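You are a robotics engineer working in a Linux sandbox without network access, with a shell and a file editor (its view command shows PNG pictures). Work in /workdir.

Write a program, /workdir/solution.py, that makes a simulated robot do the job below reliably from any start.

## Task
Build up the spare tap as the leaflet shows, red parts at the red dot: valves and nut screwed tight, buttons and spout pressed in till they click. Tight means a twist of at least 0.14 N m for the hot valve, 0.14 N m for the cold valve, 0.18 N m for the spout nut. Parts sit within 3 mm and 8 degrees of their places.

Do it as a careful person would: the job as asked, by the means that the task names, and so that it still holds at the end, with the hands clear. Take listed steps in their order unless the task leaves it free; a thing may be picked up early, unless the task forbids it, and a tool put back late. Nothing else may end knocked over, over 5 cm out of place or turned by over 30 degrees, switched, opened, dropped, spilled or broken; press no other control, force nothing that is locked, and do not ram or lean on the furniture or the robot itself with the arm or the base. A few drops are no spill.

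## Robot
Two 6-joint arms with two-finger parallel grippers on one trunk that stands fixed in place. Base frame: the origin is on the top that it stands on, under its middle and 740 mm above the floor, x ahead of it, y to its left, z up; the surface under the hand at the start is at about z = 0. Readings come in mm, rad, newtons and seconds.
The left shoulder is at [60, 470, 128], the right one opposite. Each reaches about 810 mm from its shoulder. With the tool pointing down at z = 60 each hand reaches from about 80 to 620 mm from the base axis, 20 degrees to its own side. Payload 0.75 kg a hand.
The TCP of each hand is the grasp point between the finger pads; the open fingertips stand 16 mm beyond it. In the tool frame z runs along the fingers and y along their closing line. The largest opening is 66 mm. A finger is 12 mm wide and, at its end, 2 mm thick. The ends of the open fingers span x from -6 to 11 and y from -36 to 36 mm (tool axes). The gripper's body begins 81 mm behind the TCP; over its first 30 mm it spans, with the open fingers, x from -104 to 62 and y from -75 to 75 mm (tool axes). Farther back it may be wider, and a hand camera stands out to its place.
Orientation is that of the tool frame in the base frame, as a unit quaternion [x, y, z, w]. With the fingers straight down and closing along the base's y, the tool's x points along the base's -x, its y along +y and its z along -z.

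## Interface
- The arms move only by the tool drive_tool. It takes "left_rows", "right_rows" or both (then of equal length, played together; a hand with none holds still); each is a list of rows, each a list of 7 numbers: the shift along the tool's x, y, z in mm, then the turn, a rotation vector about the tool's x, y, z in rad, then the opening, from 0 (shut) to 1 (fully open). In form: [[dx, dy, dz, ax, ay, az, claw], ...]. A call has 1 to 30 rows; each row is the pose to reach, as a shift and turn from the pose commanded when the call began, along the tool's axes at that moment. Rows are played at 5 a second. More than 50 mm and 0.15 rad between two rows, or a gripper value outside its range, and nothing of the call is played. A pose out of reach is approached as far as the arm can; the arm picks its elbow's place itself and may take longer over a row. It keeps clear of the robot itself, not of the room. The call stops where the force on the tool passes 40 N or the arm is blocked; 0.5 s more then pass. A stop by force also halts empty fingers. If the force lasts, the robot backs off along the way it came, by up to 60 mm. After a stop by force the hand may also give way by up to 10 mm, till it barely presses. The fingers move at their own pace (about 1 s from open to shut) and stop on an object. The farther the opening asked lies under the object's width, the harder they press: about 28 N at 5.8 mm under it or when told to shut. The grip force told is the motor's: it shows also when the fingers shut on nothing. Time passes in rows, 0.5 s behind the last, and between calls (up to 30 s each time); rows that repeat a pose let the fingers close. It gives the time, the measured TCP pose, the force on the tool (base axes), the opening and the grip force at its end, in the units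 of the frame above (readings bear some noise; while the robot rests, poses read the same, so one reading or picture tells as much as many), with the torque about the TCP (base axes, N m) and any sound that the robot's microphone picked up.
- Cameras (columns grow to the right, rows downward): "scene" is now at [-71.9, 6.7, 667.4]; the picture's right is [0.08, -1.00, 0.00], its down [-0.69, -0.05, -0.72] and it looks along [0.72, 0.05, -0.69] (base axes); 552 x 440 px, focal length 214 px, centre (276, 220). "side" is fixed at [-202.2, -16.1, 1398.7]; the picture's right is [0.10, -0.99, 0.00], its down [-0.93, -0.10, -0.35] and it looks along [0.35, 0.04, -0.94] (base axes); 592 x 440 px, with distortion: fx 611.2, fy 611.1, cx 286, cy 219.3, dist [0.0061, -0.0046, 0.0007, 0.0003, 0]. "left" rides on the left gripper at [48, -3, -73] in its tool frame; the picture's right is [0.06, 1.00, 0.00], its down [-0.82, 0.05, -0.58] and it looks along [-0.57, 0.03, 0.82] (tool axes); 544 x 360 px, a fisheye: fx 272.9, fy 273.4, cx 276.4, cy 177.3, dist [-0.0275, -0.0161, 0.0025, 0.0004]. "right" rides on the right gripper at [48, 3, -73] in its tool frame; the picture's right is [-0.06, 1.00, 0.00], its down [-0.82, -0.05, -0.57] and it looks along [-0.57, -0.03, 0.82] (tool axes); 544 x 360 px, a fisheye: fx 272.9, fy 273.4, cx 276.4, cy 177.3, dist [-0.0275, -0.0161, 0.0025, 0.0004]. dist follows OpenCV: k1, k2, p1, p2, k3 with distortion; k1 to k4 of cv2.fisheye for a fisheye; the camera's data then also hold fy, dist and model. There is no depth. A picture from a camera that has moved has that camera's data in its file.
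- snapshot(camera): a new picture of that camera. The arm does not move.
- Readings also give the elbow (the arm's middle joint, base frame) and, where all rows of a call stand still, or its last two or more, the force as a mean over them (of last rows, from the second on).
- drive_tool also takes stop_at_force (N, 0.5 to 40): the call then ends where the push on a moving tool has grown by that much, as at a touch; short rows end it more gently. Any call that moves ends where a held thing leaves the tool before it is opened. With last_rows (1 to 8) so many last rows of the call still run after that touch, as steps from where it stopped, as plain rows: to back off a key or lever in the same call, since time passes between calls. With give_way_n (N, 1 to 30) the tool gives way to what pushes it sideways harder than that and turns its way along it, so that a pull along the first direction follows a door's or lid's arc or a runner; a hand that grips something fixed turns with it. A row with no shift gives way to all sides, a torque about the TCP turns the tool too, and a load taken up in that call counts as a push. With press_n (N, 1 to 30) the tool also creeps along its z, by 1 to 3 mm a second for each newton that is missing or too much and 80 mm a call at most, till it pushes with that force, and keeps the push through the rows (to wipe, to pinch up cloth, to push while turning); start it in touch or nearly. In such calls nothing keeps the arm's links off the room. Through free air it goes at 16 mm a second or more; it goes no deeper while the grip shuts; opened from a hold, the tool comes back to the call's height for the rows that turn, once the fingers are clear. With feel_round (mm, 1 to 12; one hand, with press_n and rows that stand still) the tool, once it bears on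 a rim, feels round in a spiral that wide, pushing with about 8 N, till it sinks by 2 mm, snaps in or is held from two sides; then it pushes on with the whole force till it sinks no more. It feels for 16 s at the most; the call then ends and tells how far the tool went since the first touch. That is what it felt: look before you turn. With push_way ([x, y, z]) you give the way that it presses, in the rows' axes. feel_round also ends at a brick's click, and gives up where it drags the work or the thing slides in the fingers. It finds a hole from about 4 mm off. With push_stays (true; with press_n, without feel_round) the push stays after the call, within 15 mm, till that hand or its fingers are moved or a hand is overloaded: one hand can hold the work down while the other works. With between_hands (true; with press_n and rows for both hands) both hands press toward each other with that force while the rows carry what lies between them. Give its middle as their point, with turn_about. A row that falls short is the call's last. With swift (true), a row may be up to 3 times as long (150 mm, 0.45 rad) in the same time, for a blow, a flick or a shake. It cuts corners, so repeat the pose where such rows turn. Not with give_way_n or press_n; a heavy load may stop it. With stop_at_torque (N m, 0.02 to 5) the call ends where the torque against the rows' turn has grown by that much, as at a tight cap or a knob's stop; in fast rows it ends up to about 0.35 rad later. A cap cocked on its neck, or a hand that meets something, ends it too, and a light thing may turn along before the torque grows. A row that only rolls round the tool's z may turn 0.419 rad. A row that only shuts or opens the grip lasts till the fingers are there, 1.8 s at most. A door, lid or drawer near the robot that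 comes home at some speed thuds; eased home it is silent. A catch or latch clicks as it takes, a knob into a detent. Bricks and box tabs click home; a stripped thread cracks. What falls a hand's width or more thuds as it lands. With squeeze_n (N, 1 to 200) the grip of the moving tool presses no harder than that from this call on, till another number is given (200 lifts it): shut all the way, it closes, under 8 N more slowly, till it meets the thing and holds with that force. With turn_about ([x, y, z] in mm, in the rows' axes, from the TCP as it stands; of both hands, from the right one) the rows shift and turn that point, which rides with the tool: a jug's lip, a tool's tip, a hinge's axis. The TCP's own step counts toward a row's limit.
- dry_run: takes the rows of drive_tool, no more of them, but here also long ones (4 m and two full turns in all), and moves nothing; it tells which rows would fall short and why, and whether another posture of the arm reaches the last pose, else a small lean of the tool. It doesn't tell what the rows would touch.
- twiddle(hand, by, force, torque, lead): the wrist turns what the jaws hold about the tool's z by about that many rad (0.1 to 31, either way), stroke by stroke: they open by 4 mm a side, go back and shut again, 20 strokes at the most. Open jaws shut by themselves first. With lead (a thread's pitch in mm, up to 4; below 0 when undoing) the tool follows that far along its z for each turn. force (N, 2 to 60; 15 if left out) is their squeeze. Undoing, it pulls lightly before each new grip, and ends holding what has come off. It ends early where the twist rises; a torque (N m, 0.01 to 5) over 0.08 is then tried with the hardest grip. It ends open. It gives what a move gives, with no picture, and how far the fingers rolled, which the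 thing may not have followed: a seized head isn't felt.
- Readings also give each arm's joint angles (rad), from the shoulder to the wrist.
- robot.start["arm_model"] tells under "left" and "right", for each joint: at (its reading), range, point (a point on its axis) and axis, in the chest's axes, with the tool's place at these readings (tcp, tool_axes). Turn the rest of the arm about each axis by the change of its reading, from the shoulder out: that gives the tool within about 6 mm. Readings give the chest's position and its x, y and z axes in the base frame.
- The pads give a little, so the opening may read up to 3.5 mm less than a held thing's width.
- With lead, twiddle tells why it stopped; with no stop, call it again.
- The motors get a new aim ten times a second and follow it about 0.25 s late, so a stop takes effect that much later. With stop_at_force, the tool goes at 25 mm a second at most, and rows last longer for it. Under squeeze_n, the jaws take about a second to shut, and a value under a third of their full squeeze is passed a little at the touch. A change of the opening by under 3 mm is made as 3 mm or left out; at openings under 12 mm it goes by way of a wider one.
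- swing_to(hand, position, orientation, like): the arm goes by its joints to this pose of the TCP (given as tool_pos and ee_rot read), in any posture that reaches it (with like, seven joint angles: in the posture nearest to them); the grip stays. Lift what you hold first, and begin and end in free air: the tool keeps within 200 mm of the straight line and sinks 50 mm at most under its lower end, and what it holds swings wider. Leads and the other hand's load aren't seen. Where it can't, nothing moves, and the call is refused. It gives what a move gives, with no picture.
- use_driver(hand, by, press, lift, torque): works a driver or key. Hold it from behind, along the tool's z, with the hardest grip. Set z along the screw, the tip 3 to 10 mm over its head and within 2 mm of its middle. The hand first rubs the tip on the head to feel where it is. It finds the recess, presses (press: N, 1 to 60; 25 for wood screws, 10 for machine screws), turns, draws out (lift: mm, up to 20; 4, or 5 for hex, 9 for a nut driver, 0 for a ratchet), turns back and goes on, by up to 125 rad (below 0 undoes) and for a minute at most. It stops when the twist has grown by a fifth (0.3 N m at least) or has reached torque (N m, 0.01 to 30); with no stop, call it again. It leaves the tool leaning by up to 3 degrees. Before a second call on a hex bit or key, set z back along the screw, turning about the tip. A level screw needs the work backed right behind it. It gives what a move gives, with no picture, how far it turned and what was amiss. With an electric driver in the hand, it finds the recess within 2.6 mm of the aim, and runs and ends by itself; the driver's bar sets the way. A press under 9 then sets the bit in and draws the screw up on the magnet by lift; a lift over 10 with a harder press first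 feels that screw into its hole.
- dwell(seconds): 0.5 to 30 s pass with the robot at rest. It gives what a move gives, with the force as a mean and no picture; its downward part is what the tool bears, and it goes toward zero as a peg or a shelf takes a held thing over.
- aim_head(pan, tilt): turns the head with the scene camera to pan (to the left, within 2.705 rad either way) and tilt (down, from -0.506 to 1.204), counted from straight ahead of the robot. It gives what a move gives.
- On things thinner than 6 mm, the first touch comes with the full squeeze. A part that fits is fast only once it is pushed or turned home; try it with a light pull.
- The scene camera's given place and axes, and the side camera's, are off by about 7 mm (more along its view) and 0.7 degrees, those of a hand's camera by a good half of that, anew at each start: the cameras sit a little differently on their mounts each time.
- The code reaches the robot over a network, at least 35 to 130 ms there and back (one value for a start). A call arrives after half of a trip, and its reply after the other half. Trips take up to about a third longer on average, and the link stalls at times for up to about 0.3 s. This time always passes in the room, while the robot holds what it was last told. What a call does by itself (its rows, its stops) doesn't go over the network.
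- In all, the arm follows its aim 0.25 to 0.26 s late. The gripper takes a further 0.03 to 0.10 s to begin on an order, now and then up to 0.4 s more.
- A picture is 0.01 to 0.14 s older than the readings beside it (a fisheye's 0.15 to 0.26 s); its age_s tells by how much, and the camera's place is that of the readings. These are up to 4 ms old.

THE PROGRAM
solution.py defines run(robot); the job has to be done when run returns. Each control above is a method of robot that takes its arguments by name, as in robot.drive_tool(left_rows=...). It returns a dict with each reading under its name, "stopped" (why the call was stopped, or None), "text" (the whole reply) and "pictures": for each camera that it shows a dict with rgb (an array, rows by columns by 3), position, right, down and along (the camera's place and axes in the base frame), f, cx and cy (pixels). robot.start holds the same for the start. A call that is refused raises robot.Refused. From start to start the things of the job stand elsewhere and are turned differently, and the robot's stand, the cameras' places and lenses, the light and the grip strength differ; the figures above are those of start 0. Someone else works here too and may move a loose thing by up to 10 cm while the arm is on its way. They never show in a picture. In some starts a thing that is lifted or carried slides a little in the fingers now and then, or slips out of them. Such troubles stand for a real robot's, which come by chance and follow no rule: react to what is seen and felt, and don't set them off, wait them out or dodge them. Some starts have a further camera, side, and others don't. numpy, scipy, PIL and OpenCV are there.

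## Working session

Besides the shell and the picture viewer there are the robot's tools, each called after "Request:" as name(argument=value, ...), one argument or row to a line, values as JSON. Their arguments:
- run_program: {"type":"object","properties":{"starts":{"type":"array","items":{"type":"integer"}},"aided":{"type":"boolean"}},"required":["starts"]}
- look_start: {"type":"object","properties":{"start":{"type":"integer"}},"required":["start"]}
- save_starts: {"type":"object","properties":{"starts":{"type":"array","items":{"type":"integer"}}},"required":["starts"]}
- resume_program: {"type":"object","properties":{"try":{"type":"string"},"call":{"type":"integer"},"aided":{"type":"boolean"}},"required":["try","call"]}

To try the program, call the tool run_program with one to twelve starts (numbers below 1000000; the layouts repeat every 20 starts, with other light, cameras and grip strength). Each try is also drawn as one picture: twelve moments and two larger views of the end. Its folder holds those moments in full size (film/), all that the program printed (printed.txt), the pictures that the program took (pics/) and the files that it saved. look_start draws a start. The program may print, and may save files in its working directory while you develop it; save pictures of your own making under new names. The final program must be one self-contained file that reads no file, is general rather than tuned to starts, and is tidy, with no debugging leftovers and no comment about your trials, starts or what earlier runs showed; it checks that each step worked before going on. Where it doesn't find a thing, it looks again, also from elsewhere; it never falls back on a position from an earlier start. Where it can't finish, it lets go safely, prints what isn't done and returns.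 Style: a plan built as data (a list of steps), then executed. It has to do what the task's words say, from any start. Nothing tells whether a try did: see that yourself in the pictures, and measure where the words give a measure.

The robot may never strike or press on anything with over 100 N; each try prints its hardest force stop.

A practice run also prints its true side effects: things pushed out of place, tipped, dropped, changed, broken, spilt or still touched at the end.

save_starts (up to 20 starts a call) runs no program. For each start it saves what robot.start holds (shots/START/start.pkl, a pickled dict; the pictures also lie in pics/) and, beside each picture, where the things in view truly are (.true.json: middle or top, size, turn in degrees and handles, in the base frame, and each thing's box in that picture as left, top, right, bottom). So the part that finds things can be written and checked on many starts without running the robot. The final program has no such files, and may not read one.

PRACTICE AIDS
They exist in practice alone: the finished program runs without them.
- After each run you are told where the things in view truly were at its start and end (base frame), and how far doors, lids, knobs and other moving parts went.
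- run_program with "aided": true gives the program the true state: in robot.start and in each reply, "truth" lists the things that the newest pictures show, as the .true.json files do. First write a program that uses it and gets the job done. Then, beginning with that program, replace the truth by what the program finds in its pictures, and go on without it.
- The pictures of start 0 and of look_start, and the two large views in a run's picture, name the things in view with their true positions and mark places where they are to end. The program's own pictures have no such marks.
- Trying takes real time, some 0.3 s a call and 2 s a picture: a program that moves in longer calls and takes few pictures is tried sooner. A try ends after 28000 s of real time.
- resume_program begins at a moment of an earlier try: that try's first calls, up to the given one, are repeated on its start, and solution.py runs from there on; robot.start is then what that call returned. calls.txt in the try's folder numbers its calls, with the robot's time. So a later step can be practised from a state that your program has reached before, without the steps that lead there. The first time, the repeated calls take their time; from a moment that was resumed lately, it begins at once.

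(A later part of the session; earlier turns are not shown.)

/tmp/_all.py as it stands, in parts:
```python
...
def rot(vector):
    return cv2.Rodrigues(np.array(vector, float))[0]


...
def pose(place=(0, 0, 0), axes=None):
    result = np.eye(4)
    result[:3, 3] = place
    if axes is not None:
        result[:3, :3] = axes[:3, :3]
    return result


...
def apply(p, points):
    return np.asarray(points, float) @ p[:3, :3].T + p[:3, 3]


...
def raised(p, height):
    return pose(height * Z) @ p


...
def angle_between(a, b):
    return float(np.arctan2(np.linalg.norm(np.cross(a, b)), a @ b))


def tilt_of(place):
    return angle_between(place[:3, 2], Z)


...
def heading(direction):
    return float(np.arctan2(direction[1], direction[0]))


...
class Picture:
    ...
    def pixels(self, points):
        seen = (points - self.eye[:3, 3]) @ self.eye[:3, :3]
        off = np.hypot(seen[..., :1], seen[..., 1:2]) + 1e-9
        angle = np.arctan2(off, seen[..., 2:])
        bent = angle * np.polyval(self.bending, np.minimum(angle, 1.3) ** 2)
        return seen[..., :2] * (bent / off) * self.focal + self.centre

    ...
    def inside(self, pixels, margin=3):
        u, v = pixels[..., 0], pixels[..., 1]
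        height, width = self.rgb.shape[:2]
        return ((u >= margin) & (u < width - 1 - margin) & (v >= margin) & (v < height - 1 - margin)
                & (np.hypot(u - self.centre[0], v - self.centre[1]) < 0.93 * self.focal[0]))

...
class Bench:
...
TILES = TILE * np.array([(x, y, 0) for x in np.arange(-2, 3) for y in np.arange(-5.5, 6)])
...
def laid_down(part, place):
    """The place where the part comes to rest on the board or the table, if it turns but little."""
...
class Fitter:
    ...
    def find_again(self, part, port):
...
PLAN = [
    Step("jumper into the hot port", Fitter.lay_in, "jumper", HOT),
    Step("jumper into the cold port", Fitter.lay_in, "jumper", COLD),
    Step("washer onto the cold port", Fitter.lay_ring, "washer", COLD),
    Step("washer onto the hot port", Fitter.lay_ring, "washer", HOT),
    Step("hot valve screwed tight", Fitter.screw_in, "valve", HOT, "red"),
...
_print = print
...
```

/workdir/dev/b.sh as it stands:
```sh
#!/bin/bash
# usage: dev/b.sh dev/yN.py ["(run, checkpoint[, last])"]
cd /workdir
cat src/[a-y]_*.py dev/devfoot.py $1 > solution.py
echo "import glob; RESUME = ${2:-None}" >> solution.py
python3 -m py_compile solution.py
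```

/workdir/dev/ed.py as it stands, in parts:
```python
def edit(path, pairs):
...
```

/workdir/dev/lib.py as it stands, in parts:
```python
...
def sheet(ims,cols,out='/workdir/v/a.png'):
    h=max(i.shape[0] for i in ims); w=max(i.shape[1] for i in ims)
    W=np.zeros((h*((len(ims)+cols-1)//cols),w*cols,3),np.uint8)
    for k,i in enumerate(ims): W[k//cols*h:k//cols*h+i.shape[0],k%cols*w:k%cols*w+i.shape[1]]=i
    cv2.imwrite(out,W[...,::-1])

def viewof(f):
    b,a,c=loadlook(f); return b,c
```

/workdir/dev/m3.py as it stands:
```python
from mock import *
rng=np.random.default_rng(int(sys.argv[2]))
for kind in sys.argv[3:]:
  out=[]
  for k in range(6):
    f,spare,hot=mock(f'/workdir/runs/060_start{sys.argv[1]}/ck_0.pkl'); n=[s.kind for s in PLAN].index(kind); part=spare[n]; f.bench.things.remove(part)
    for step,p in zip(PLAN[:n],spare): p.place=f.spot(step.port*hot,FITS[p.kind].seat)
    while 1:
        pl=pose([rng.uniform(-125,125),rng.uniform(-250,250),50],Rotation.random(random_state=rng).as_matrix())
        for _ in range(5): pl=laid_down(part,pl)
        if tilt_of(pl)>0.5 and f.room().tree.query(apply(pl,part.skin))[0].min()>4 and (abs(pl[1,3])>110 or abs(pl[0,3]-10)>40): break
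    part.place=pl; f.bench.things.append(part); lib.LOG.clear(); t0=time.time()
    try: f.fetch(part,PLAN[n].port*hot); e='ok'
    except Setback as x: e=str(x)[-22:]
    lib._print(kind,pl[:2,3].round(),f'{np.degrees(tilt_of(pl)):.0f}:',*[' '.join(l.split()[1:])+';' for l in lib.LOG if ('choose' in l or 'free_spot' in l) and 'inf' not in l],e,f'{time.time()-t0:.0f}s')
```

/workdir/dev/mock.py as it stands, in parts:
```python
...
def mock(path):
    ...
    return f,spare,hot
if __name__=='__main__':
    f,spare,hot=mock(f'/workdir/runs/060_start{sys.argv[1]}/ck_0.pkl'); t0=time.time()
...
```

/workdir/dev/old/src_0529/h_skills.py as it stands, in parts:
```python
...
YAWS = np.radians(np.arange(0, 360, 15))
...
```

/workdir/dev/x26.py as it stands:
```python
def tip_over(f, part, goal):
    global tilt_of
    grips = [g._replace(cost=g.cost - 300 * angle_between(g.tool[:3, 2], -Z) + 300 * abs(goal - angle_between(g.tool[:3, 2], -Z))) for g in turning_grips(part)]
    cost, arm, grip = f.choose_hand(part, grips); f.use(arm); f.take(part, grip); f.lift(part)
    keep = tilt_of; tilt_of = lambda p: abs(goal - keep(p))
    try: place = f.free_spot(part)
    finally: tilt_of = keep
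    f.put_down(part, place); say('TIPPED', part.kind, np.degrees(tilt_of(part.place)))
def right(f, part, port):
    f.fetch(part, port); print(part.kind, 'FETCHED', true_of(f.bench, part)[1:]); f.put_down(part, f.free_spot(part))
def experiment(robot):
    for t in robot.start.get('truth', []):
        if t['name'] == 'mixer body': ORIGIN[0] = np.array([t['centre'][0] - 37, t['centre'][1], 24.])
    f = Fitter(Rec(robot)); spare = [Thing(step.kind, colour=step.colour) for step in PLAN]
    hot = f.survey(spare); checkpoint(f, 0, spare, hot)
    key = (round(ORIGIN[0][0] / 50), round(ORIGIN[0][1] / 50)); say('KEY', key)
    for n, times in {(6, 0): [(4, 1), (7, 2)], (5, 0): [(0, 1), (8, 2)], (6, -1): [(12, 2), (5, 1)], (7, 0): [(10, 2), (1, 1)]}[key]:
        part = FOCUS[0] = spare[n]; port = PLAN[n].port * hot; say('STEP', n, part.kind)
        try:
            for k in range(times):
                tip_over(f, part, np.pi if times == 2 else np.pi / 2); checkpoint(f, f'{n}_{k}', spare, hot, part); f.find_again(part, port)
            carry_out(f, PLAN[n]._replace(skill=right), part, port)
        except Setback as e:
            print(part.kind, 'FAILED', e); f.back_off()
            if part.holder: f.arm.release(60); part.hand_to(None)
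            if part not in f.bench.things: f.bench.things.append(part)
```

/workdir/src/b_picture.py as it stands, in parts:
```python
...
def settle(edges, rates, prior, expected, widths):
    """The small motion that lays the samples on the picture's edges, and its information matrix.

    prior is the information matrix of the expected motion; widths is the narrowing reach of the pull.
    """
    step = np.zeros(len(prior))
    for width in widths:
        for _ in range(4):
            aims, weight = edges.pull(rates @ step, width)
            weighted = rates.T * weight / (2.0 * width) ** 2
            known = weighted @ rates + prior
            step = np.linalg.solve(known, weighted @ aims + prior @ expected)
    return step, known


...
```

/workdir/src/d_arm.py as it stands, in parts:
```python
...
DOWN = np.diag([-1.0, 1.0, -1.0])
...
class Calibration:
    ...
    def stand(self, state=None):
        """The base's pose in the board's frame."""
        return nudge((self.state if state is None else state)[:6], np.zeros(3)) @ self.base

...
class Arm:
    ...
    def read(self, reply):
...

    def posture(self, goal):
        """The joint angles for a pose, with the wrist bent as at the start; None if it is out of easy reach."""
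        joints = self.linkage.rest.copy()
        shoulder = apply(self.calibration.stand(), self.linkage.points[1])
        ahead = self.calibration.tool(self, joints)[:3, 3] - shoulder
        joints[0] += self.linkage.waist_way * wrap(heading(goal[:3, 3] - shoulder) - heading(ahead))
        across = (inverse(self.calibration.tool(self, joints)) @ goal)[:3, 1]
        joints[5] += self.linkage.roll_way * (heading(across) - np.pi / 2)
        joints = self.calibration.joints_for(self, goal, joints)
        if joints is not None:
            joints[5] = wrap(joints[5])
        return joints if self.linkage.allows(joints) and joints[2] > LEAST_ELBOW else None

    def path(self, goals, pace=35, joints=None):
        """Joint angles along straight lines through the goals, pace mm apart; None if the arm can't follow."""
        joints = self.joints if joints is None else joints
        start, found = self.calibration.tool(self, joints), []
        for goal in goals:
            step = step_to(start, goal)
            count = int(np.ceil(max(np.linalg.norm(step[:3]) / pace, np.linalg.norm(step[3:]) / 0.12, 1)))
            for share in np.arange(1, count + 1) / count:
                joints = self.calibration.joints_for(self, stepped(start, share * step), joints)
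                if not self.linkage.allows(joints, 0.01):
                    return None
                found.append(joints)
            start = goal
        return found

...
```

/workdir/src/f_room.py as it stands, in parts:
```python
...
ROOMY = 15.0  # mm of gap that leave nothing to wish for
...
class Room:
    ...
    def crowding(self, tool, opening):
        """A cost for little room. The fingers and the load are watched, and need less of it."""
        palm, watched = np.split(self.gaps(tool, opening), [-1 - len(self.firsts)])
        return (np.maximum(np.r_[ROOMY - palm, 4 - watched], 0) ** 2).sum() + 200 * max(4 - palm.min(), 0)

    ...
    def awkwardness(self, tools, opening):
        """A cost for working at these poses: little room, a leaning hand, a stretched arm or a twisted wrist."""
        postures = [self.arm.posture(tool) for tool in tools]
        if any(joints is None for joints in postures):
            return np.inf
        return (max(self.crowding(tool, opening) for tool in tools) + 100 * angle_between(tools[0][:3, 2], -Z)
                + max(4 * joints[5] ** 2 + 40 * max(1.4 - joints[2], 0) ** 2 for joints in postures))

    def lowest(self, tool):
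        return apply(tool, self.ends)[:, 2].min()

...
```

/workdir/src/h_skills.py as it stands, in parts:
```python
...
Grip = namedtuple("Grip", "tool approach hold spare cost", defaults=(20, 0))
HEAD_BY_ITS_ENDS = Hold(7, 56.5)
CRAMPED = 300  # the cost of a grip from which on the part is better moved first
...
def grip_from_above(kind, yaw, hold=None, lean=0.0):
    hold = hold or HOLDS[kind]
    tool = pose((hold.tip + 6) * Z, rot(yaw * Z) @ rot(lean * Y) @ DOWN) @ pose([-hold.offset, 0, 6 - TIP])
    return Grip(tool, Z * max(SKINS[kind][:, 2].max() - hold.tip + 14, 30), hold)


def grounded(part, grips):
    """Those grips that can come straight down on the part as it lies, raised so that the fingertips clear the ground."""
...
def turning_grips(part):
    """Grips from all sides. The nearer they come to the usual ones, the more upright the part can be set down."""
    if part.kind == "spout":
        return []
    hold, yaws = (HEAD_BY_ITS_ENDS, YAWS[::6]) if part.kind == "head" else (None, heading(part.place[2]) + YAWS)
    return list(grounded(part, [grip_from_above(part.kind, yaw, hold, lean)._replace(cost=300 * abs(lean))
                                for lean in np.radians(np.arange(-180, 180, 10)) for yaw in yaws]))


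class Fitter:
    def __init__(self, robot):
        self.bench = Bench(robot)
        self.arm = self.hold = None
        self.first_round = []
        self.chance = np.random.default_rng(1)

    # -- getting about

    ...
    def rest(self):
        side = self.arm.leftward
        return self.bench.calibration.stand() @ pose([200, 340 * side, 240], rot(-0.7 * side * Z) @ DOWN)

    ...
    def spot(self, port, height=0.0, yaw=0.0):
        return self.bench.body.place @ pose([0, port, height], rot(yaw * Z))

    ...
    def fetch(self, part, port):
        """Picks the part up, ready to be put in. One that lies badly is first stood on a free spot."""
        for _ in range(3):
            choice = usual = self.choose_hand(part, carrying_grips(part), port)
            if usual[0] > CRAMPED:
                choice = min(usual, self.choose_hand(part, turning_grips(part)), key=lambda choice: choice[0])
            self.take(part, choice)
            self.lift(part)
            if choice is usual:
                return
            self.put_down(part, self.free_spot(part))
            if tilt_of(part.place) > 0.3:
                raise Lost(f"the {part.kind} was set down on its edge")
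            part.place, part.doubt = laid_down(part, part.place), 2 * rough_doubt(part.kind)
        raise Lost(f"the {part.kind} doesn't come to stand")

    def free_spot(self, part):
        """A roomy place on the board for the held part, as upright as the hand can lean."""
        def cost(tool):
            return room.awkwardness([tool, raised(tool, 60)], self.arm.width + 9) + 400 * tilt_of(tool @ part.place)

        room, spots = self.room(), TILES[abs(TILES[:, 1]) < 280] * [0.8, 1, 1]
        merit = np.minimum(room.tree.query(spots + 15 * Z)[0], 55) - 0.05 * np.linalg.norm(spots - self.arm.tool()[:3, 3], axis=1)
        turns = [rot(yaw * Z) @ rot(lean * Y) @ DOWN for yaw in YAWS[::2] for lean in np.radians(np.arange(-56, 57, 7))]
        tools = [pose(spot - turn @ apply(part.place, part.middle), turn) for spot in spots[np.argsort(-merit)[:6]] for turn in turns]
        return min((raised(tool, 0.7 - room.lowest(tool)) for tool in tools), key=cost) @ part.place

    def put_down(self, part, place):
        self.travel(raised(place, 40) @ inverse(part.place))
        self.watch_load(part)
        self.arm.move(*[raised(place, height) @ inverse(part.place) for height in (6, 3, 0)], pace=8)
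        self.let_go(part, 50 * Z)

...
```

```bash
cd /workdir && export OMP_NUM_THREADS=1 OPENBLAS_NUM_THREADS=1 && python3 - <<'E'
import sys; sys.path.insert(0,'dev')
from ed import edit
edit('src/f_room.py',[("        return (np.maximum(np.r_[ROOMY - palm, 4 - watched], 0) ** 2).sum() + 200 * max(4 - palm.min(), 0)",
"        return (np.maximum(np.r_[ROOMY - palm, 4 - watched], 0) ** 2).sum() if palm.min() > 1 else np.inf")])
edit('src/h_skills.py',[(('''    if part.kind == "spout":
        return []''',"class Fitter"),'''    ways = [(yaw, None, lean) for yaw in heading(part.place[2]) + YAWS for lean in LEANS if part.kind != "spout"]
    if part.kind == "head":
        ways = [(yaw, HEAD_BY_ITS_ENDS, lean) for yaw in YAWS[::6] for lean in LEANS]
        ways += [(yaw, None, lean) for yaw in YAWS[3::6] for lean in (-0.35, 0, 0.35)]
    return list(grounded(part, [grip_from_above(part.kind, *way)._replace(cost=300 * abs(way[2])) for way in ways]))


'''),("HEAD_BY_ITS_ENDS = ","LEANS = np.radians(np.arange(-180, 180, 10))\nHEAD_BY_ITS_ENDS = "),
("self.free_spot(part))","self.free_spot(part, port))"),
(("    def free_spot(","    def put_down("),'''    def free_spot(self, part, port):
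        """A roomy place near its port for the held part. There it stands as upright as the hand can lean or,
        if it would topple, it lies with its top toward the arm, which then leans further to take it."""
        def cost(tool):
            place = tool @ part.place
            stands = tilt_of(place) < (0.25 if part.kind == "valve" else 0.62)
            lying = 1 + abs(tilt_of(place) - 1.6) + angle_between(place[:3, 2], arm.shoulder() - place[:3, 3]) / 4
            return room.awkwardness([tool, raised(tool, 60)], arm.width + 9) + 400 * (tilt_of(place) if stands else lying)

        arm, room = self.arm, self.room()
        spots = [spot for spot in TILES * [0.8, 0.8, 0] if arm.posture(pose(spot + 100 * Z, DOWN)) is not None]
        spots.sort(key=lambda spot: 0.1 * np.hypot(spot[0] + 60, spot[1] - 2 * port) - min(room.tree.query(spot + 15 * Z)[0], 55))
        turns = [rot(yaw * Z) @ rot(lean * Y) @ DOWN for yaw in YAWS[::2] for lean in np.radians(np.arange(-56, 57, 7))]
        tools = [pose(spot - turn @ apply(part.place, part.middle), turn) for spot in spots[:6] for turn in turns]
        return min((raised(tool, 0.7 - room.lowest(tool)) for tool in tools), key=cost) @ part.place

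''')])
edit('src/d_arm.py',[("    def posture(",'''    def shoulder(self):
        return apply(self.calibration.stand(), self.linkage.points[1])

    def posture('''),("""        joints = self.linkage.rest.copy()
        shoulder = apply(self.calibration.stand(), self.linkage.points[1])
""","        joints, shoulder = self.linkage.rest.copy(), self.shoulder()\n")])
s=open('dev/x26.py').read().replace('f.free_spot(part)','f.free_spot(part, port)').replace('def tip_over(f, part, goal)','def tip_over(f, part, port, goal)').replace('tip_over(f, part, np','tip_over(f, part, port, np')
s=s.replace("lambda p: abs(goal - keep(p))","lambda p: abs(goal - keep(p)) - 9"); open('dev/x26.py','w').write(s)
edit('dev/m3.py',[("range(6)","range(int(os.environ.get('N',3)))"),("    try: f.fetch(part,PLAN[n].port*hot); e='ok'\n    except Setback as x: e=str(x)[-22:]\n","""    for _ in range(4):
        try: f.fetch(part,PLAN[n].port*hot); e='ok'; break
        except Setback as x:
            e=str(x)[-22:]
            if 'edge' not in e: break
            part.place=pose(part.place[:3,3]*[1,1,0]) if tilt_of(part.place)<0.7 else laid_down(part,part.place)
""")])
E
cd dev; (python3 m3.py 31 1 valve nut > /tmp/a.txt 2>&1 & python3 m3.py 26 2 valve shroud > /tmp/b.txt 2>&1; wait); tail -q -n 6 /tmp/a.txt /tmp/b.txt | sed 's/spare20//g; s/own[0-9]*//g; s/  */ /g'; python3 mock.py 31 2>&1 | tail -1 | cut -c1-80; cd ..; dev/b.sh dev/x26.py
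```

```text
valve [ -64. -122.] 98: 556 right lean90 spare9 ; [ -68.5 -189.4 14.6] tilt90; 366 right lean50 ; [ -91.3 -198.7 2.1] tilt8; 0 right lean0 ; [ -89.6 -156.8 0.7] tilt0; 0 right lean0 ; [ -89.6 -156.8 0.7] tilt0; doesn't come to stand 99s
valve [ -0. -213.] 180: 785 right lean130 ; [ -89.6 -132.6 16.7] tilt95; 367 right lean50 ; [ -91.3 -198.7 2.1] tilt8; 0 right lean0 ; [ -89.6 -156.8 0.7] tilt0; 0 right lean0 ; [ -89.6 -156.8 0.7] tilt0; doesn't come to stand 115s
valve [-106. 202.] 180: 792 right lean130 ; [ -89.6 -132.6 16.8] tilt95; 401 right lean60 ; [ -93.6 -199.3 2.6] tilt11; 0 right lean0 ; [ -89.6 -156.8 0.7] tilt0; 0 right lean0 ; [ -89.6 -156.8 0.7] tilt0; doesn't come to stand 115s
nut [-106. 72.] 125: 517 right lean80 ; [-84.9 -59. 18.3] tilt87; 312 right lean40 ; [ -89.6 -200.8 2.2] tilt5; 0 right lean0 ; [ -89.6 -156.8 0.7] tilt0; 0 right lean0 ; [ -89.6 -156.8 0.7] tilt0; doesn't come to stand 106s
nut [114. 79.] 125: 943 left lean120 spare9 ; [-81.4 196.9 19. ] tilt92; 314 left lean40 ; [-90. 156.1 2.2] tilt5; 0 left lean0 ; ok 44s
nut [-116. 167.] 89: 386 left lean50 ; [-90.8 154.7 5.2] tilt15; 0 left lean0 ; ok 21s
valve [-63. 188.] 180: 771 right lean130 ; [ -89.6 -133. 19.2] tilt102; 366 right lean50 ; [ -89.6 -153.4 2.1] tilt8; 0 right lean0 ; [ -89.6 -156.8 0.7] tilt0; 0 right lean0 ; [ -89.6 -156.8 0.7] tilt0; doesn't come to stand 119s
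valve [82. -1.] 97: 582 left lean100 ; [-77.5 135.8 15.5] tilt93; 348 left lean50 ; [-89.6 153.4 2.1] tilt8; 0 left lean0 ; ok 31s
valve [ -99. -230.] 98: 368 right lean50 ; [ -89.6 -153.4 2.1] tilt8; 0 right lean0 ; [ -89.6 -156.8 0.7] tilt0; 0 right lean0 ; [ -89.6 -156.8 0.7] tilt0; doesn't come to stand 88s
shroud [ -44. -230.] 132: 577 right lean90 ; [ -81.1 -142. 19.6] tilt90; 297 right lean40 ; m can't reach that far 34s
shroud [ -89. -146.] 90: 545 right lean80 ; [ -81.1 -142.1 19.6] tilt87; 297 right lean40 ; [ -89.6 -202.2 1.4] tilt2; 0 right lean0 ; ok 40s
shroud [ 98. 236.] 180: 796 left lean130 ; [-89.6 184.6 22.3] tilt95; 319 left lean40 ; [-89.1 201.9 1.4] tilt2; 0 left lean0 ; [-89.6 156.8 0.7] tilt0; 83 right lean17 ; ok 93s
jumper ['0 left lean0 spare20 own0'] 33 5s; jumper ['0 right lean0 spare20 own0'
```

```bash
cd /workdir && export OMP_NUM_THREADS=1 OPENBLAS_NUM_THREADS=1 && python3 - <<'E'
import sys; sys.path.insert(0,'dev')
from ed import edit
edit('src/f_room.py',[("        if any(joints is None for joints in postures):","        if any(joints is None for joints in postures) or (abs(np.diff(postures, axis=0)) > 1.5).any():")])
edit('src/h_skills.py',[(("        arm, room = self.arm, self.room()\n        spots","    def put_down("),'''        def drawback(spot):
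            handy = any(other.reaches(spot) and other.reaches(self.spot(port, 60)[:3, 3]) for other in self.bench.arms.values())
            return np.hypot(spot[0] + 60, spot[1] - 2 * port) + max(55 - room.tree.query(spot + 15 * Z)[0], 0) ** 2 - 800 * handy

        arm, room = self.arm, self.room()
        spots = sorted((drawback(spot), *spot) for spot in TILES * [0.8, 0.7, 0] if arm.reaches(spot))
        turns = [rot(yaw * Z) @ rot(lean * Y) @ DOWN for yaw in YAWS[::2] for lean in np.radians(np.arange(-56, 57, 7))]
        choices = []
        for extra, *spot in spots[:5]:
            for turn in turns:
                tool = pose(spot - turn @ apply(part.place, part.middle), turn)
                tool = raised(tool, 0.7 - room.lowest(tool))
                choices.append((extra + cost(tool), tool @ part.place))
        return min(choices, key=lambda choice: choice[0])[1]

''')])
edit('src/d_arm.py',[("    def path(",'''    def reaches(self, spot):
        return self.posture(pose(spot + 80 * Z, DOWN)) is not None

    def path(''')])
E
cd dev; (N=1 python3 m3.py 31 1 valve nut > /tmp/a.txt 2>&1 & N=1 python3 m3.py 26 2 valve shroud > /tmp/b.txt 2>&1; wait); tail -q -n 6 /tmp/a.txt /tmp/b.txt | sed 's/spare20//g; s/own[0-9]*//g; s/  */ /g'; python3 mock.py 31 2>&1 | tail -1 | rev | cut -c1-80 | rev; cd ..; dev/b.sh dev/x26.py
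```

```text
valve [ -64. -122.] 98: 556 right lean90 spare9 ; [ -68.5 -164.2 14.6] tilt90; 365 right lean50 ; [ -91.3 -173.5 2.1] tilt8; 0 right lean0 ; [ -89.6 -176.4 0.7] tilt0; 0 right lean0 ; [ -89.6 -176.4 0.7] tilt0; doesn't come to stand 97s
nut [-93. -62.] 89: 482 left lean80 ; [-84.9 -27.8 18.2] tilt87; 309 left lean40 ; [-90.4 -19.6 2.2] tilt5; 2 left lean0 ; ok 34s
valve [-63. 188.] 180: 771 right lean130 ; [ -89.6 -152.6 19.2] tilt102; 366 right lean50 ; [ -91.3 -173.5 2.1] tilt8; 0 right lean0 ; [ -89.6 -176.4 0.7] tilt0; 0 right lean0 ; [ -89.6 -176.4 0.7] tilt0; doesn't come to stand 116s
shroud [82. -2.] 90: 502 left lean80 ; [-81.1 -34.4 19.6] tilt87; 309 left lean40 ; [-89. -19.6 1.4] tilt2; 0 right lean0 ; ok 40sbash: rev: command not found
bash: rev: command not found
```

Request:
run_program(
  starts=[21,23,28,30],
  aided=true,
)

```text
start 21: the program ran to its end; ended at 63 s after 20 calls; force stops 0; side effects: none; picture: runs/062_start21/film.png
truly, at the start (base frame, mm): valve jumper middle [223.0, 140.0, 42.0], turned -90.0 degrees; fibre washer middle [223.0, 80.0, 35.0], turned -90.0 degrees; valve shroud middle [368.0, 145.0, 41.0], turned -90.0 degrees; cross head middle [338.0, 240.0, 33.0], turned -110.0 degrees; valve jumper middle [223.0, -180.0, 42.0], turned -90.0 degrees; fibre washer middle [223.0, -120.0, 35.0], turned -90.0 degrees; valve shroud middle [368.0, -185.0, 41.0], turned -90.0 degrees; cross head middle [338.0, -280.0, 33.0], turned -70.0 degrees; spout seal middle [223.0, 15.0, 36.0], turned -90.0 degrees; hot valve middle [298.0, 155.0, 60.0], turned -90.0 degrees; index button middle [253.0, 225.0, 30.0], turned -90.0 degrees; cold valve middle [298.0, -195.0, 60.0], turned -90.0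 degrees; index button middle [253.0, -265.0, 30.0], turned -90.0 degrees; spout nut middle [223.0, -55.0, 33.0], turned -90.0 degrees; swan neck spout middle [425.0, -205.0, 117.0], turned 180.0 degrees; mixer body middle [350.0, -20.0, 56.0], turned -90.0 degrees
truly, at the end (base frame, mm): valve jumper middle [223.0, 140.0, 42.0], turned -90.0 degrees; fibre washer middle [223.0, 80.0, 35.0], turned -90.0 degrees; valve shroud middle [368.0, 145.0, 41.0], turned -90.0 degrees; cross head middle [338.0, 240.0, 33.0], turned -110.0 degrees; valve jumper middle [223.0, -180.0, 42.0], turned -90.0 degrees; fibre washer middle [223.0, -120.0, 35.0], turned -90.0 degrees; valve shroud middle [368.0, -185.0, 41.0], turned -90.0 degrees; cross head middle [338.0, -280.0, 33.0], turned -70.0 degrees; spout seal middle [223.0, 15.0, 36.0], turned -90.0 degrees; hot valve middle [298.0, 155.0, 60.0], turned -90.0 degrees; index button middle [253.0, 225.0, 30.0], turned -90.0 degrees; cold valve middle [298.0, -195.0, 60.0], turned -90.0 degrees; index button middle [253.0, -265.0, 30.0], turned -90.0 degrees; spout nut middle [223.0, -55.0, 33.0], turned -90.0 degrees; swan neck spout middle [425.0, -205.0, 117.0], turned 180.0 degrees; mixer body middle [350.0, -20.0, 56.0], turned -90.0 degrees
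c20 2); checkpoint(f, f'{n}_{k}', spare, hot, part); f.find_again(part, port)
    
  File "solution.py", line 2157, in tip_over
    cost, arm, grip = f.choose_hand(part, grips); f.use(arm); f.take(part, grip); f.lift(part)
                                                              
  File "solution.py", line 1618, in take
    cost, arm, grip = choice
    
ValueError: too many values to unpack (expected 3)

c20 wall 243 cpu 111

start 23: the program ran to its end; ended at 30 s after 19 calls; force stops 0; side effects: none; picture: runs/062_start23/film.png
truly, at the start (base frame, mm): valve jumper middle [173.0, 140.0, 42.0], turned -90.0 degrees; fibre washer middle [173.0, 80.0, 35.0], turned -90.0 degrees; valve shroud middle [318.0, 145.0, 41.0], turned -90.0 degrees; cross head middle [288.0, 240.0, 33.0], turned -110.0 degrees; valve jumper middle [173.0, -180.0, 42.0], turned -90.0 degrees; fibre washer middle [173.0, -120.0, 35.0], turned -90.0 degrees; valve shroud middle [318.0, -185.0, 41.0], turned -90.0 degrees; cross head middle [288.0, -280.0, 33.0], turned -70.0 degrees; spout seal middle [173.0, 15.0, 36.0], turned -90.0 degrees; hot valve middle [248.0, 155.0, 60.0], turned -90.0 degrees; index button middle [203.0, 225.0, 30.0], turned -90.0 degrees; cold valve middle [248.0, -195.0, 60.0], turned -90.0 degrees; index button middle [203.0, -265.0, 30.0], turned -90.0 degrees; spout nut middle [173.0, -55.0, 33.0], turned -90.0 degrees; swan neck spout middle [375.0, -205.0, 117.0], turned -180.0 degrees; mixer body middle [300.0, -20.0, 56.0], turned -90.0 degrees
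truly, at the end (base frame, mm): valve jumper middle [173.0, 140.0, 42.0], turned -90.0 degrees; fibre washer middle [173.0, 80.0, 35.0], turned -90.0 degrees; valve shroud middle [318.0, 145.0, 41.0], turned -90.0 degrees; cross head middle [288.0, 240.0, 33.0], turned -110.0 degrees; valve jumper middle [173.0, -180.0, 42.0], turned -90.0 degrees; fibre washer middle [173.0, -120.0, 35.0], turned -90.0 degrees; valve shroud middle [318.0, -185.0, 41.0], turned -90.0 degrees; cross head middle [288.0, -280.0, 33.0], turned -70.0 degrees; spout seal middle [173.0, 15.0, 36.0], turned -90.0 degrees; hot valve middle [248.0, 155.0, 60.0], turned -90.0 degrees; index button middle [203.0, 225.0, 30.0], turned -90.0 degrees; cold valve middle [248.0, -195.0, 60.0], turned -90.0 degrees; index button middle [203.0, -265.0, 30.0], turned -90.0 degrees; spout nut middle [173.0, -55.0, 33.0], turned -90.0 degrees; swan neck spout middle [375.0, -205.0, 117.0], turned -180.0 degrees; mixer leaflet middle [525.0, 199.0, 133.0], turned -91.0 degrees
c19 2); checkpoint(f, f'{n}_{k}', spare, hot, part); f.find_again(part, port)
    
  File "solution.py", line 2157, in tip_over
    cost, arm, grip = f.choose_hand(part, grips); f.use(arm); f.take(part, grip); f.lift(part)
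                                                              
  File "solution.py", line 1618, in take
    cost, arm, grip = choice
    
ValueError: too many values to unpack (expected 3)

c19 wall 226 cpu 109

start 28: the program ran to its end; ended at 63 s after 20 calls; force stops 0; side effects: none; picture: runs/062_start28/film.png
truly, at the start (base frame, mm): valve jumper middle [223.0, 90.0, 42.0], turned -90.0 degrees; fibre washer middle [223.0, 30.0, 35.0], turned -90.0 degrees; valve shroud middle [368.0, 95.0, 41.0], turned -90.0 degrees; cross head middle [338.0, 190.0, 33.0], turned -110.0 degrees; valve jumper middle [223.0, -230.0, 42.0], turned -90.0 degrees; fibre washer middle [223.0, -170.0, 35.0], turned -90.0 degrees; valve shroud middle [368.0, -235.0, 41.0], turned -90.0 degrees; cross head middle [338.0, -330.0, 33.0], turned -70.0 degrees; spout seal middle [223.0, -35.0, 36.0], turned -90.0 degrees; hot valve middle [298.0, 105.0, 60.0], turned -90.0 degrees; index button middle [253.0, 175.0, 30.0], turned -90.0 degrees; cold valve middle [298.0, -245.0, 60.0], turned -90.0 degrees; index button middle [253.0, -315.0, 30.0], turned -90.0 degrees; spout nut middle [223.0, -105.0, 33.0], turned -90.0 degrees; swan neck spout middle [425.0, -255.0, 117.0], turned 180.0 degrees; mixer body middle [350.0, -70.0, 56.0], turned -90.0 degrees
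truly, at the end (base frame, mm): valve jumper middle [223.0, 90.0, 42.0], turned -90.0 degrees; fibre washer middle [223.0, 30.0, 35.0], turned -90.0 degrees; valve shroud middle [368.0, 95.0, 41.0], turned -90.0 degrees; cross head middle [338.0, 190.0, 33.0], turned -110.0 degrees; valve jumper middle [223.0, -230.0, 42.0], turned -90.0 degrees; fibre washer middle [223.0, -170.0, 35.0], turned -90.0 degrees; valve shroud middle [368.0, -235.0, 41.0], turned -90.0 degrees; cross head middle [338.0, -330.0, 33.0], turned -70.0 degrees; spout seal middle [223.0, -35.0, 36.0], turned -90.0 degrees; hot valve middle [298.0, 105.0, 60.0], turned -90.0 degrees; index button middle [253.0, 175.0, 30.0], turned -90.0 degrees; cold valve middle [298.0, -245.0, 60.0], turned -90.0 degrees; index button middle [253.0, -315.0, 30.0], turned -90.0 degrees; spout nut middle [223.0, -105.0, 33.0], turned -90.0 degrees; swan neck spout middle [425.0, -255.0, 117.0], turned 180.0 degrees; mixer body middle [350.0, -70.0, 56.0], turned -90.0 degrees
c20 2); checkpoint(f, f'{n}_{k}', spare, hot, part); f.find_again(part, port)
    
  File "solution.py", line 2157, in tip_over
    cost, arm, grip = f.choose_hand(part, grips); f.use(arm); f.take(part, grip); f.lift(part)
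                                                              
  File "solution.py", line 1618, in take
    cost, arm, grip = choice
    
ValueError: too many values to unpack (expected 3)

c20 wall 248 cpu 116

start 30: the program ran to its end; ended at 28 s after 19 calls; force stops 0; side effects: none; picture: runs/062_start30/film.png
truly, at the start (base frame, mm): valve jumper middle [273.0, 140.0, 42.0], turned -90.0 degrees; fibre washer middle [273.0, 80.0, 35.0], turned -90.0 degrees; valve shroud middle [418.0, 145.0, 41.0], turned -90.0 degrees; cross head middle [388.0, 240.0, 33.0], turned -110.0 degrees; valve jumper middle [273.0, -180.0, 42.0], turned -90.0 degrees; fibre washer middle [273.0, -120.0, 35.0], turned -90.0 degrees; valve shroud middle [418.0, -185.0, 41.0], turned -90.0 degrees; cross head middle [388.0, -280.0, 33.0], turned -70.0 degrees; spout seal middle [273.0, 15.0, 36.0], turned -90.0 degrees; hot valve middle [348.0, 155.0, 60.0], turned -90.0 degrees; index button middle [303.0, 225.0, 30.0], turned -90.0 degrees; cold valve middle [348.0, -195.0, 60.0], turned -90.0 degrees; index button middle [303.0, -265.0, 30.0], turned -90.0 degrees; spout nut middle [273.0, -55.0, 33.0], turned -90.0 degrees; swan neck spout middle [475.0, -205.0, 117.0], turned -180.0 degrees; mixer body middle [400.0, -20.0, 56.0], turned -90.0 degrees
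truly, at the end (base frame, mm): valve jumper middle [273.0, 140.0, 42.0], turned -90.0 degrees; fibre washer middle [273.0, 80.0, 35.0], turned -90.0 degrees; valve shroud middle [418.0, 145.0, 41.0], turned -90.0 degrees; cross head middle [388.0, 240.0, 33.0], turned -110.0 degrees; valve jumper middle [273.0, -180.0, 42.0], turned -90.0 degrees; fibre washer middle [273.0, -120.0, 35.0], turned -90.0 degrees; valve shroud middle [418.0, -185.0, 41.0], turned -90.0 degrees; cross head middle [388.0, -280.0, 33.0], turned -70.0 degrees; spout seal middle [273.0, 15.0, 36.0], turned -90.0 degrees; hot valve middle [348.0, 155.0, 60.0], turned -90.0 degrees; index button middle [303.0, 225.0, 30.0], turned -90.0 degrees; cold valve middle [348.0, -195.0, 60.0], turned -90.0 degrees; index button middle [303.0, -265.0, 30.0], turned -90.0 degrees; spout nut middle [273.0, -55.0, 33.0], turned -90.0 degrees; swan neck spout middle [475.0, -205.0, 117.0], turned -180.0 degrees; mixer leaflet middle [623.0, 226.0, 133.0], turned -89.0 degrees
c19 2); checkpoint(f, f'{n}_{k}', spare, hot, part); f.find_again(part, port)
    
  File "solution.py", line 2157, in tip_over
    cost, arm, grip = f.choose_hand(part, grips); f.use(arm); f.take(part, grip); f.lift(part)
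                                                              
  File "solution.py", line 1618, in take
    cost, arm, grip = choice
    
ValueError: too many values to unpack (expected 3)

c19 wall 201 cpu 93
```

```bash
cd /workdir && export OMP_NUM_THREADS=1 OPENBLAS_NUM_THREADS=1 && sed -i 's/cost, arm, grip = f.choose_hand(part, grips); f.use(arm); f.take(part, grip)/f.take(part, f.choose_hand(part, grips))/' dev/x26.py && cd dev && cat > m4.py <<'E'
from mock import *
exec(open('/workdir/dev/x26.py').read(),lib.__dict__)
f,spare,hot=mock(f'/workdir/runs/062_start{sys.argv[1]}/ck_0.pkl')
for n,g in eval(sys.argv[2]):
    lib.LOG.clear(); lib.tip_over(f,spare[n],PLAN[n].port*hot,g); lib._print([l for l in lib.LOG if 'TIP' in l or 'choose' in l])
b,c=viewof(f'/workdir/runs/062_start{sys.argv[1]}/L003.pkl')
class S: picture=c; match=0.3
Bench.look=lambda *a:S
try: f.find_again(spare[1],-75); lib.right(f,spare[1],-75)
except Exception as e: lib._print(repr(e))
lib._print([l for l in lib.LOG if 'inspect' in l])
E
(python3 m4.py 21 '[(4,1.57),(7,3.14)]' 2>&1 | tail -5 & python3 m4.py 30 '[(10,3.14),(1,1.57)]' 2>&1 | tail -5; wait); cd ..; dev/b.sh dev/x26.py
```

```text
['    choose_hand 788 left lean50 spare20 own680', 'TIPPED head 91.9983746666671']
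['    choose_hand 298 left lean50 spare20 own209', 'TIPPED jumper 85.00039081279714']
Lost('no sight of the jumper')
['    inspect jumper at[ -89.7 -159.2   11.4] tilt0 m0.00/0 trueNone']
['    choose_hand 303 right lean50 spare20 own209', 'TIPPED valve 84.99864747390372']
['    choose_hand 787 right lean50 spare20 own680', 'TIPPED nut 84.99942180518211']
Lost('no sight of the jumper')
['    inspect jumper at[-89.5 160.   11.4] tilt0 m0.00/0 trueNone']
```

Request:
run_program(
  starts=[21,23,28,30],
  aided=true,
)

```text
start 21: the program ran to its end; ended at 344 s after 122 calls; force stops 0; side effects: none; picture: runs/063_start21/film.png
truly, at the start (base frame, mm): valve jumper middle [223.0, 140.0, 42.0], turned -90.0 degrees; fibre washer middle [223.0, 80.0, 35.0], turned -90.0 degrees; valve shroud middle [368.0, 145.0, 41.0], turned -90.0 degrees; cross head middle [338.0, 240.0, 33.0], turned -110.0 degrees; valve jumper middle [223.0, -180.0, 42.0], turned -90.0 degrees; fibre washer middle [223.0, -120.0, 35.0], turned -90.0 degrees; valve shroud middle [368.0, -185.0, 41.0], turned -90.0 degrees; cross head middle [338.0, -280.0, 33.0], turned -70.0 degrees; spout seal middle [223.0, 15.0, 36.0], turned -90.0 degrees; hot valve middle [298.0, 155.0, 60.0], turned -90.0 degrees; index button middle [253.0, 225.0, 30.0], turned -90.0 degrees; cold valve middle [298.0, -195.0, 60.0], turned -90.0 degrees; index button middle [253.0, -265.0, 30.0], turned -90.0 degrees; spout nut middle [223.0, -55.0, 33.0], turned -90.0 degrees; swan neck spout middle [425.0, -205.0, 117.0], turned 180.0 degrees; mixer body middle [350.0, -20.0, 56.0], turned -90.0 degrees
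truly, at the end (base frame, mm): valve jumper middle [223.0, 140.0, 42.0], turned -90.0 degrees; fibre washer middle [223.0, 80.0, 35.0], turned -90.0 degrees; valve shroud middle [368.0, 145.0, 41.0], turned -90.0 degrees; cross head middle [338.0, 240.0, 33.0], turned -110.0 degrees; valve jumper middle [223.0, -180.0, 42.0], turned -90.0 degrees; fibre washer middle [223.0, -120.0, 35.0], turned -90.0 degrees; valve shroud middle [368.0, -185.0, 41.0], turned -90.0 degrees; cross head middle [338.0, -280.0, 33.0], turned -70.0 degrees; spout seal middle [223.0, 15.0, 36.0], turned -90.0 degrees; hot valve middle [298.0, 155.0, 60.0], turned -90.0 degrees; index button middle [253.0, 225.0, 30.0], turned -90.0 degrees; cold valve middle [298.0, -195.0, 60.0], turned -90.0 degrees; index button middle [253.0, -265.0, 30.0], turned -90.0 degrees; spout nut middle [223.0, -40.0, 33.0], turned -89.0 degrees; swan neck spout middle [425.0, -205.0, 117.0], turned 180.0 degrees; mixer body middle [350.0, -20.0, 56.0], turned -90.0 degrees
c21 valve FAILED the left arm can't reach that far
c117 nut FETCHED (-87.0, 1)
c122 wall 607 cpu 218

start 23: the program ran to its end; ended at 586 s after 211 calls; force stops 0; side effects: none; picture: runs/063_start23/film.png
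truly, at the start (base frame, mm): valve jumper middle [173.0, 140.0, 42.0], turned -90.0 degrees; fibre washer middle [173.0, 80.0, 35.0], turned -90.0 degrees; valve shroud middle [318.0, 145.0, 41.0], turned -90.0 degrees; cross head middle [288.0, 240.0, 33.0], turned -110.0 degrees; valve jumper middle [173.0, -180.0, 42.0], turned -90.0 degrees; fibre washer middle [173.0, -120.0, 35.0], turned -90.0 degrees; valve shroud middle [318.0, -185.0, 41.0], turned -90.0 degrees; cross head middle [288.0, -280.0, 33.0], turned -70.0 degrees; spout seal middle [173.0, 15.0, 36.0], turned -90.0 degrees; hot valve middle [248.0, 155.0, 60.0], turned -90.0 degrees; index button middle [203.0, 225.0, 30.0], turned -90.0 degrees; cold valve middle [248.0, -195.0, 60.0], turned -90.0 degrees; index button middle [203.0, -265.0, 30.0], turned -90.0 degrees; spout nut middle [173.0, -55.0, 33.0], turned -90.0 degrees; swan neck spout middle [375.0, -205.0, 117.0], turned -180.0 degrees; mixer body middle [300.0, -20.0, 56.0], turned -90.0 degrees
truly, at the end (base frame, mm): valve jumper middle [173.0, 157.0, 42.0], turned 32.0 degrees; fibre washer middle [173.0, 80.0, 35.0], turned -90.0 degrees; valve shroud middle [318.0, 145.0, 41.0], turned -90.0 degrees; cross head middle [288.0, 240.0, 33.0], turned -110.0 degrees; valve jumper middle [173.0, -180.0, 42.0], turned -90.0 degrees; fibre washer middle [173.0, -120.0, 35.0], turned -90.0 degrees; valve shroud middle [243.0, -305.0, 43.0], turned -52.0 degrees; cross head middle [288.0, -280.0, 33.0], turned -70.0 degrees; spout seal middle [173.0, 15.0, 36.0], turned -90.0 degrees; hot valve middle [248.0, 155.0, 60.0], turned -90.0 degrees; index button middle [203.0, 225.0, 30.0], turned -90.0 degrees; cold valve middle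 [248.0, -195.0, 60.0], turned -90.0 degrees; index button middle [203.0, -265.0, 30.0], turned -90.0 degrees; spout nut middle [173.0, -55.0, 33.0], turned -90.0 degrees; swan neck spout middle [375.0, -205.0, 117.0], turned -180.0 degrees; mixer leaflet middle [525.0, 199.0, 133.0], turned -91.0 degrees
c73 jumper into the hot port: the jumper was set down on its edge
c115 jumper into the hot port: the jumper was set down on its edge
c151 jumper FETCHED (14.0, 0)
c206 shroud FAILED the right hand finds no free way
c211 wall 938 cpu 302

start 28: the program ran to its end; ended at 505 s after 182 calls; force stops 0; side effects: none; picture: runs/063_start28/film.png
truly, at the start (base frame, mm): valve jumper middle [223.0, 90.0, 42.0], turned -90.0 degrees; fibre washer middle [223.0, 30.0, 35.0], turned -90.0 degrees; valve shroud middle [368.0, 95.0, 41.0], turned -90.0 degrees; cross head middle [338.0, 190.0, 33.0], turned -110.0 degrees; valve jumper middle [223.0, -230.0, 42.0], turned -90.0 degrees; fibre washer middle [223.0, -170.0, 35.0], turned -90.0 degrees; valve shroud middle [368.0, -235.0, 41.0], turned -90.0 degrees; cross head middle [338.0, -330.0, 33.0], turned -70.0 degrees; spout seal middle [223.0, -35.0, 36.0], turned -90.0 degrees; hot valve middle [298.0, 105.0, 60.0], turned -90.0 degrees; index button middle [253.0, 175.0, 30.0], turned -90.0 degrees; cold valve middle [298.0, -245.0, 60.0], turned -90.0 degrees; index button middle [253.0, -315.0, 30.0], turned -90.0 degrees; spout nut middle [223.0, -105.0, 33.0], turned -90.0 degrees; swan neck spout middle [425.0, -255.0, 117.0], turned 180.0 degrees; mixer body middle [350.0, -70.0, 56.0], turned -90.0 degrees
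truly, at the end (base frame, mm): valve jumper middle [223.0, 90.0, 42.0], turned -90.0 degrees; fibre washer middle [223.0, 30.0, 35.0], turned -90.0 degrees; valve shroud middle [368.0, 95.0, 41.0], turned -90.0 degrees; cross head middle [338.0, 190.0, 33.0], turned -110.0 degrees; valve jumper middle [223.0, -230.0, 42.0], turned -90.0 degrees; fibre washer middle [223.0, -170.0, 35.0], turned -90.0 degrees; valve shroud middle [368.0, -235.0, 41.0], turned -90.0 degrees; cross head middle [338.0, -330.0, 33.0], turned -70.0 degrees; spout seal middle [223.0, -35.0, 36.0], turned -90.0 degrees; hot valve middle [298.0, 105.0, 60.0], turned -90.0 degrees; index button middle [253.0, 175.0, 30.0], turned -90.0 degrees; cold valve middle [297.0, -244.0, 60.0], turned -84.0 degrees; index button middle [225.0, -286.0, 30.0], turned -11.0 degrees; spout nut middle [223.0, -105.0, 33.0], turned -90.0 degrees; swan neck spout middle [425.0, -255.0, 117.0], turned -180.0 degrees; mixer body middle [350.0, -70.0, 56.0], turned -90.0 degrees
c113 blue button pressed in: the button was set down on its edge
c164 button FETCHED (-15.0, 180)
c178 valve FAILED the fingers closed to 23 mm, not on the valve
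c182 wall 862 cpu 279

start 30: the program ran to its end; ended at 519 s after 180 calls; force stops 0; side effects: none; picture: runs/063_start30/film.png
truly, at the start (base frame, mm): valve jumper middle [273.0, 140.0, 42.0], turned -90.0 degrees; fibre washer middle [273.0, 80.0, 35.0], turned -90.0 degrees; valve shroud middle [418.0, 145.0, 41.0], turned -90.0 degrees; cross head middle [388.0, 240.0, 33.0], turned -110.0 degrees; valve jumper middle [273.0, -180.0, 42.0], turned -90.0 degrees; fibre washer middle [273.0, -120.0, 35.0], turned -90.0 degrees; valve shroud middle [418.0, -185.0, 41.0], turned -90.0 degrees; cross head middle [388.0, -280.0, 33.0], turned -70.0 degrees; spout seal middle [273.0, 15.0, 36.0], turned -90.0 degrees; hot valve middle [348.0, 155.0, 60.0], turned -90.0 degrees; index button middle [303.0, 225.0, 30.0], turned -90.0 degrees; cold valve middle [348.0, -195.0, 60.0], turned -90.0 degrees; index button middle [303.0, -265.0, 30.0], turned -90.0 degrees; spout nut middle [273.0, -55.0, 33.0], turned -90.0 degrees; swan neck spout middle [475.0, -205.0, 117.0], turned -180.0 degrees; mixer body middle [400.0, -20.0, 56.0], turned -90.0 degrees
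truly, at the end (base frame, mm): valve jumper middle [273.0, 140.0, 42.0], turned -90.0 degrees; fibre washer middle [273.0, 80.0, 35.0], turned -90.0 degrees; valve shroud middle [416.0, 142.0, 41.0], turned -93.0 degrees; cross head middle [452.0, 193.0, 33.0], turned -15.0 degrees; valve jumper middle [273.0, -196.0, 42.0], turned -16.0 degrees; fibre washer middle [273.0, -120.0, 35.0], turned -90.0 degrees; valve shroud middle [418.0, -185.0, 41.0], turned -90.0 degrees; cross head middle [388.0, -280.0, 33.0], turned -70.0 degrees; spout seal middle [273.0, 15.0, 36.0], turned -90.0 degrees; hot valve middle [348.0, 155.0, 60.0], turned -90.0 degrees; index button middle [303.0, 225.0, 30.0], turned -90.0 degrees; cold valve middle [348.0, -195.0, 60.0], turned -90.0 degrees; index button middle [303.0, -265.0, 30.0], turned -90.0 degrees; spout nut middle [273.0, -55.0, 33.0], turned -90.0 degrees; swan neck spout middle [475.0, -205.0, 117.0], turned -180.0 degrees; mixer body middle [400.0, -20.0, 56.0], turned -90.0 degrees
c105 head FETCHED (-112.0, 0)
c175 jumper FETCHED (-20.0, 1)
c180 wall 801 cpu 266
```

```bash
cd /workdir && for s in 21 23 28 30; do echo == $s; grep -B1 -E 'inspect' runs/063_start$s/trace.txt | grep -oE '^  L[0-9]+' | tr -d '\n'; echo; grep -E 'STEP|TIPPED|inspect|choose|free_spot|PRINT' runs/063_start$s/trace.txt | grep -v ' inf ' | sed -E 's/spare20|own[0-9]+|choose_hand|array|true|PRINT//g; s/([0-9])\.[0-9]{3,}/\1/g; s/\.,/,/g; s/ +/ /g; s/^.*: the/ the/' | tr '\n' ';' ; echo; done
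```

```text
== 21
  L25  L40
STEP 4 valve; 297 left lean50 ; valve FAILED the left arm can't reach that far;STEP 7 nut; 783 left lean50 ; free_spot [-80.2 -19.5 20. ] tilt-432;TIPPED nut 96; inspect nut at[-86.7 -21.1 17.5] tilt98 m0.25/120 (([-88, -21, 18.]), 90.0, 90); 266 right lean150 ; free_spot [-89.4 -19.7 19.4] tilt-514;TIPPED nut 178; inspect nut at[-93. -15.5 9.5] tilt0 m0.34/493 (([-93, -16, 9.]), -87.0, 0); 0 right lean0 ; nut FETCHED (-87.0, 1); free_spot [-89.6 -19.4 1. ] tilt1; wall 607 cpu 218;
== 23
  L24  L39  L54  L74
STEP 0 jumper; 297 right lean50 ; free_spot [99. 14.2 9.1] tilt-498;TIPPED jumper 71; inspect jumper at[84.4 21.1 7.9] tilt100 m0.23/253 (([79, 24, 7.]), 96.0, 101); 1320 right lean120 spare9 ; free_spot [99. 24.8 15.6] tilt110; the jumper was set down on its edge; inspect jumper at[93.7 12.1 7.8] tilt100 m0.20/252 (([88, 11, 7.]), -87.0, 100); 554 left lean90 ; free_spot [-86.6 181.9 5.6] tilt34; the jumper was set down on its edge; inspect jumper at[-84.9 183.7 11.4] tilt0 m0.35/203 (([-85, 184, 18.]), 13.0, 0); 0 left lean0 ; jumper FETCHED (14.0, 0); free_spot [-89.6 176.4 0.7] tilt0;STEP 8 shroud; 859 right lean30 ; free_spot [ 61.5 -176.5 19.3] tilt-414;TIPPED shroud 78; inspect shroud at[ 41.6 -180.4 18.9] tilt90 m0.26/386 (([ 41, -180, 19.]), 90.0, 90); 556 right lean90 ; free_spot [ 101.5 -169.6 34.3] tilt-462; shroud FAILED the right hand finds no free way; wall 938 cpu 302;
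== 28
  L24  L39  L54
STEP 12 button; 800 right lean50 ; free_spot [ -85.2 -218.1 9.3] tilt-421;TIPPED button 84; inspect button at[ -90.2 -213.7 8.5] tilt89 m0.30/115 (([ -91, -214, 9.]), 60.0, 90); 428 right lean110 ; free_spot [ -88.1 -214.7 18.3] tilt-495;TIPPED button 160; inspect button at[ -92.9 -216.2 6.5] tilt180 m0.33/136 (([ -93, -217, 6.]), 134.0, 180); 958 right lean150 ; free_spot [ -89.6 -210.8 12.1] tilt108; the button was set down on its edge; inspect button at[ -87. -211.3 8.5] tilt89 m0.30/111 (([ -87, -213, 9.]), 177.0, 90); 364 right lean50 ; free_spot [ -90.8 -214.9 3.1] tilt16; 0 right lean0 ; button FETCHED (-15.0, 180); free_spot [ -89.6 -215.7 0.8] tilt1;STEP 5 valve; 316 right lean50 ; valve FAILED the fingers closed to 23 mm, not on the valve; wall 862 cpu 279;
== 30
  L24  L39  L59
STEP 10 head; 788 left lean50 ; free_spot [ 89.7 204.3 30.1] tilt-429;TIPPED head 93; inspect head at[ 85.5 187.6 11.2] tilt0 m0.29/364 (([ 85, 187, 9.]), 78.0, 0); 875 left lean30 ; free_spot [ 89.7 204.9 24. ] tilt-408;TIPPED head 72; inspect head at[ 92.2 178.2 11.2] tilt0 m0.27/377 (([ 92, 178, 9.]), -112.0, 0); 17 left lean0 ; head FETCHED (-112.0, 0); free_spot [ 89.6 215.6 0.7] tilt0;STEP 1 jumper; 299 left lean50 ; free_spot [-39.1 -29.4 9.7] tilt-511;TIPPED jumper 85; inspect jumper at[-46.1 -16.8 9.2] tilt88 m0.20/227 (([-49, -12, 7.]), 6.0, 101); 328 left lean50 ; free_spot [-46.3 -19.5 1.9] tilt8; 3 right lean0 ; jumper FETCHED (-20.0, 1); free_spot [ -89.6 -176.4 0.7] tilt0; wall 801 cpu 266;
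```

```bash
cd /workdir/dev && export OMP_NUM_THREADS=1 OPENBLAS_NUM_THREADS=1 && cat > vp.py <<'E'
from lib import *
def crops(specs,R=32,S=4,cols=6):
    ims=[]
    for run,idx,p in specs:
        for i in idx:
            b,c=viewof(f'/workdir/runs/{run}/L{i:03d}.pkl'); u=c.pixels(np.array([p],float))[0]; r=R*140/np.linalg.norm(c.eye[:3,3]-p)
            if not c.inside(u): continue
            M=np.array([[R*S/r,0,R*S-u[0]*R*S/r],[0,R*S/r,R*S-u[1]*R*S/r]]); im=cv2.warpAffine((255*(c.rgb/255.)**0.8).astype(np.uint8),M,(2*R*S,2*R*S),flags=cv2.INTER_CUBIC)
            im=np.ascontiguousarray(im[::-1,::-1]); cv2.putText(im,f'{run[-2:]} {i}',(3,14),0,0.45,(255,255,0),1,cv2.LINE_AA); ims.append(im)
    sheet(ims,cols)
if __name__=='__main__': exec(sys.argv[1])
E
python3 vp.py "crops([('063_start21',[24,25,16,17,18,20,21,22],[-88,-21,18]),('063_start23',[73,74],[41,-180,19]),('063_start28',[23,24,38,39,53,54],[-90,-214,8]),('063_start23',[23,24],[79,24,7])],R=48,S=2)"
```

```text
(no output)
```

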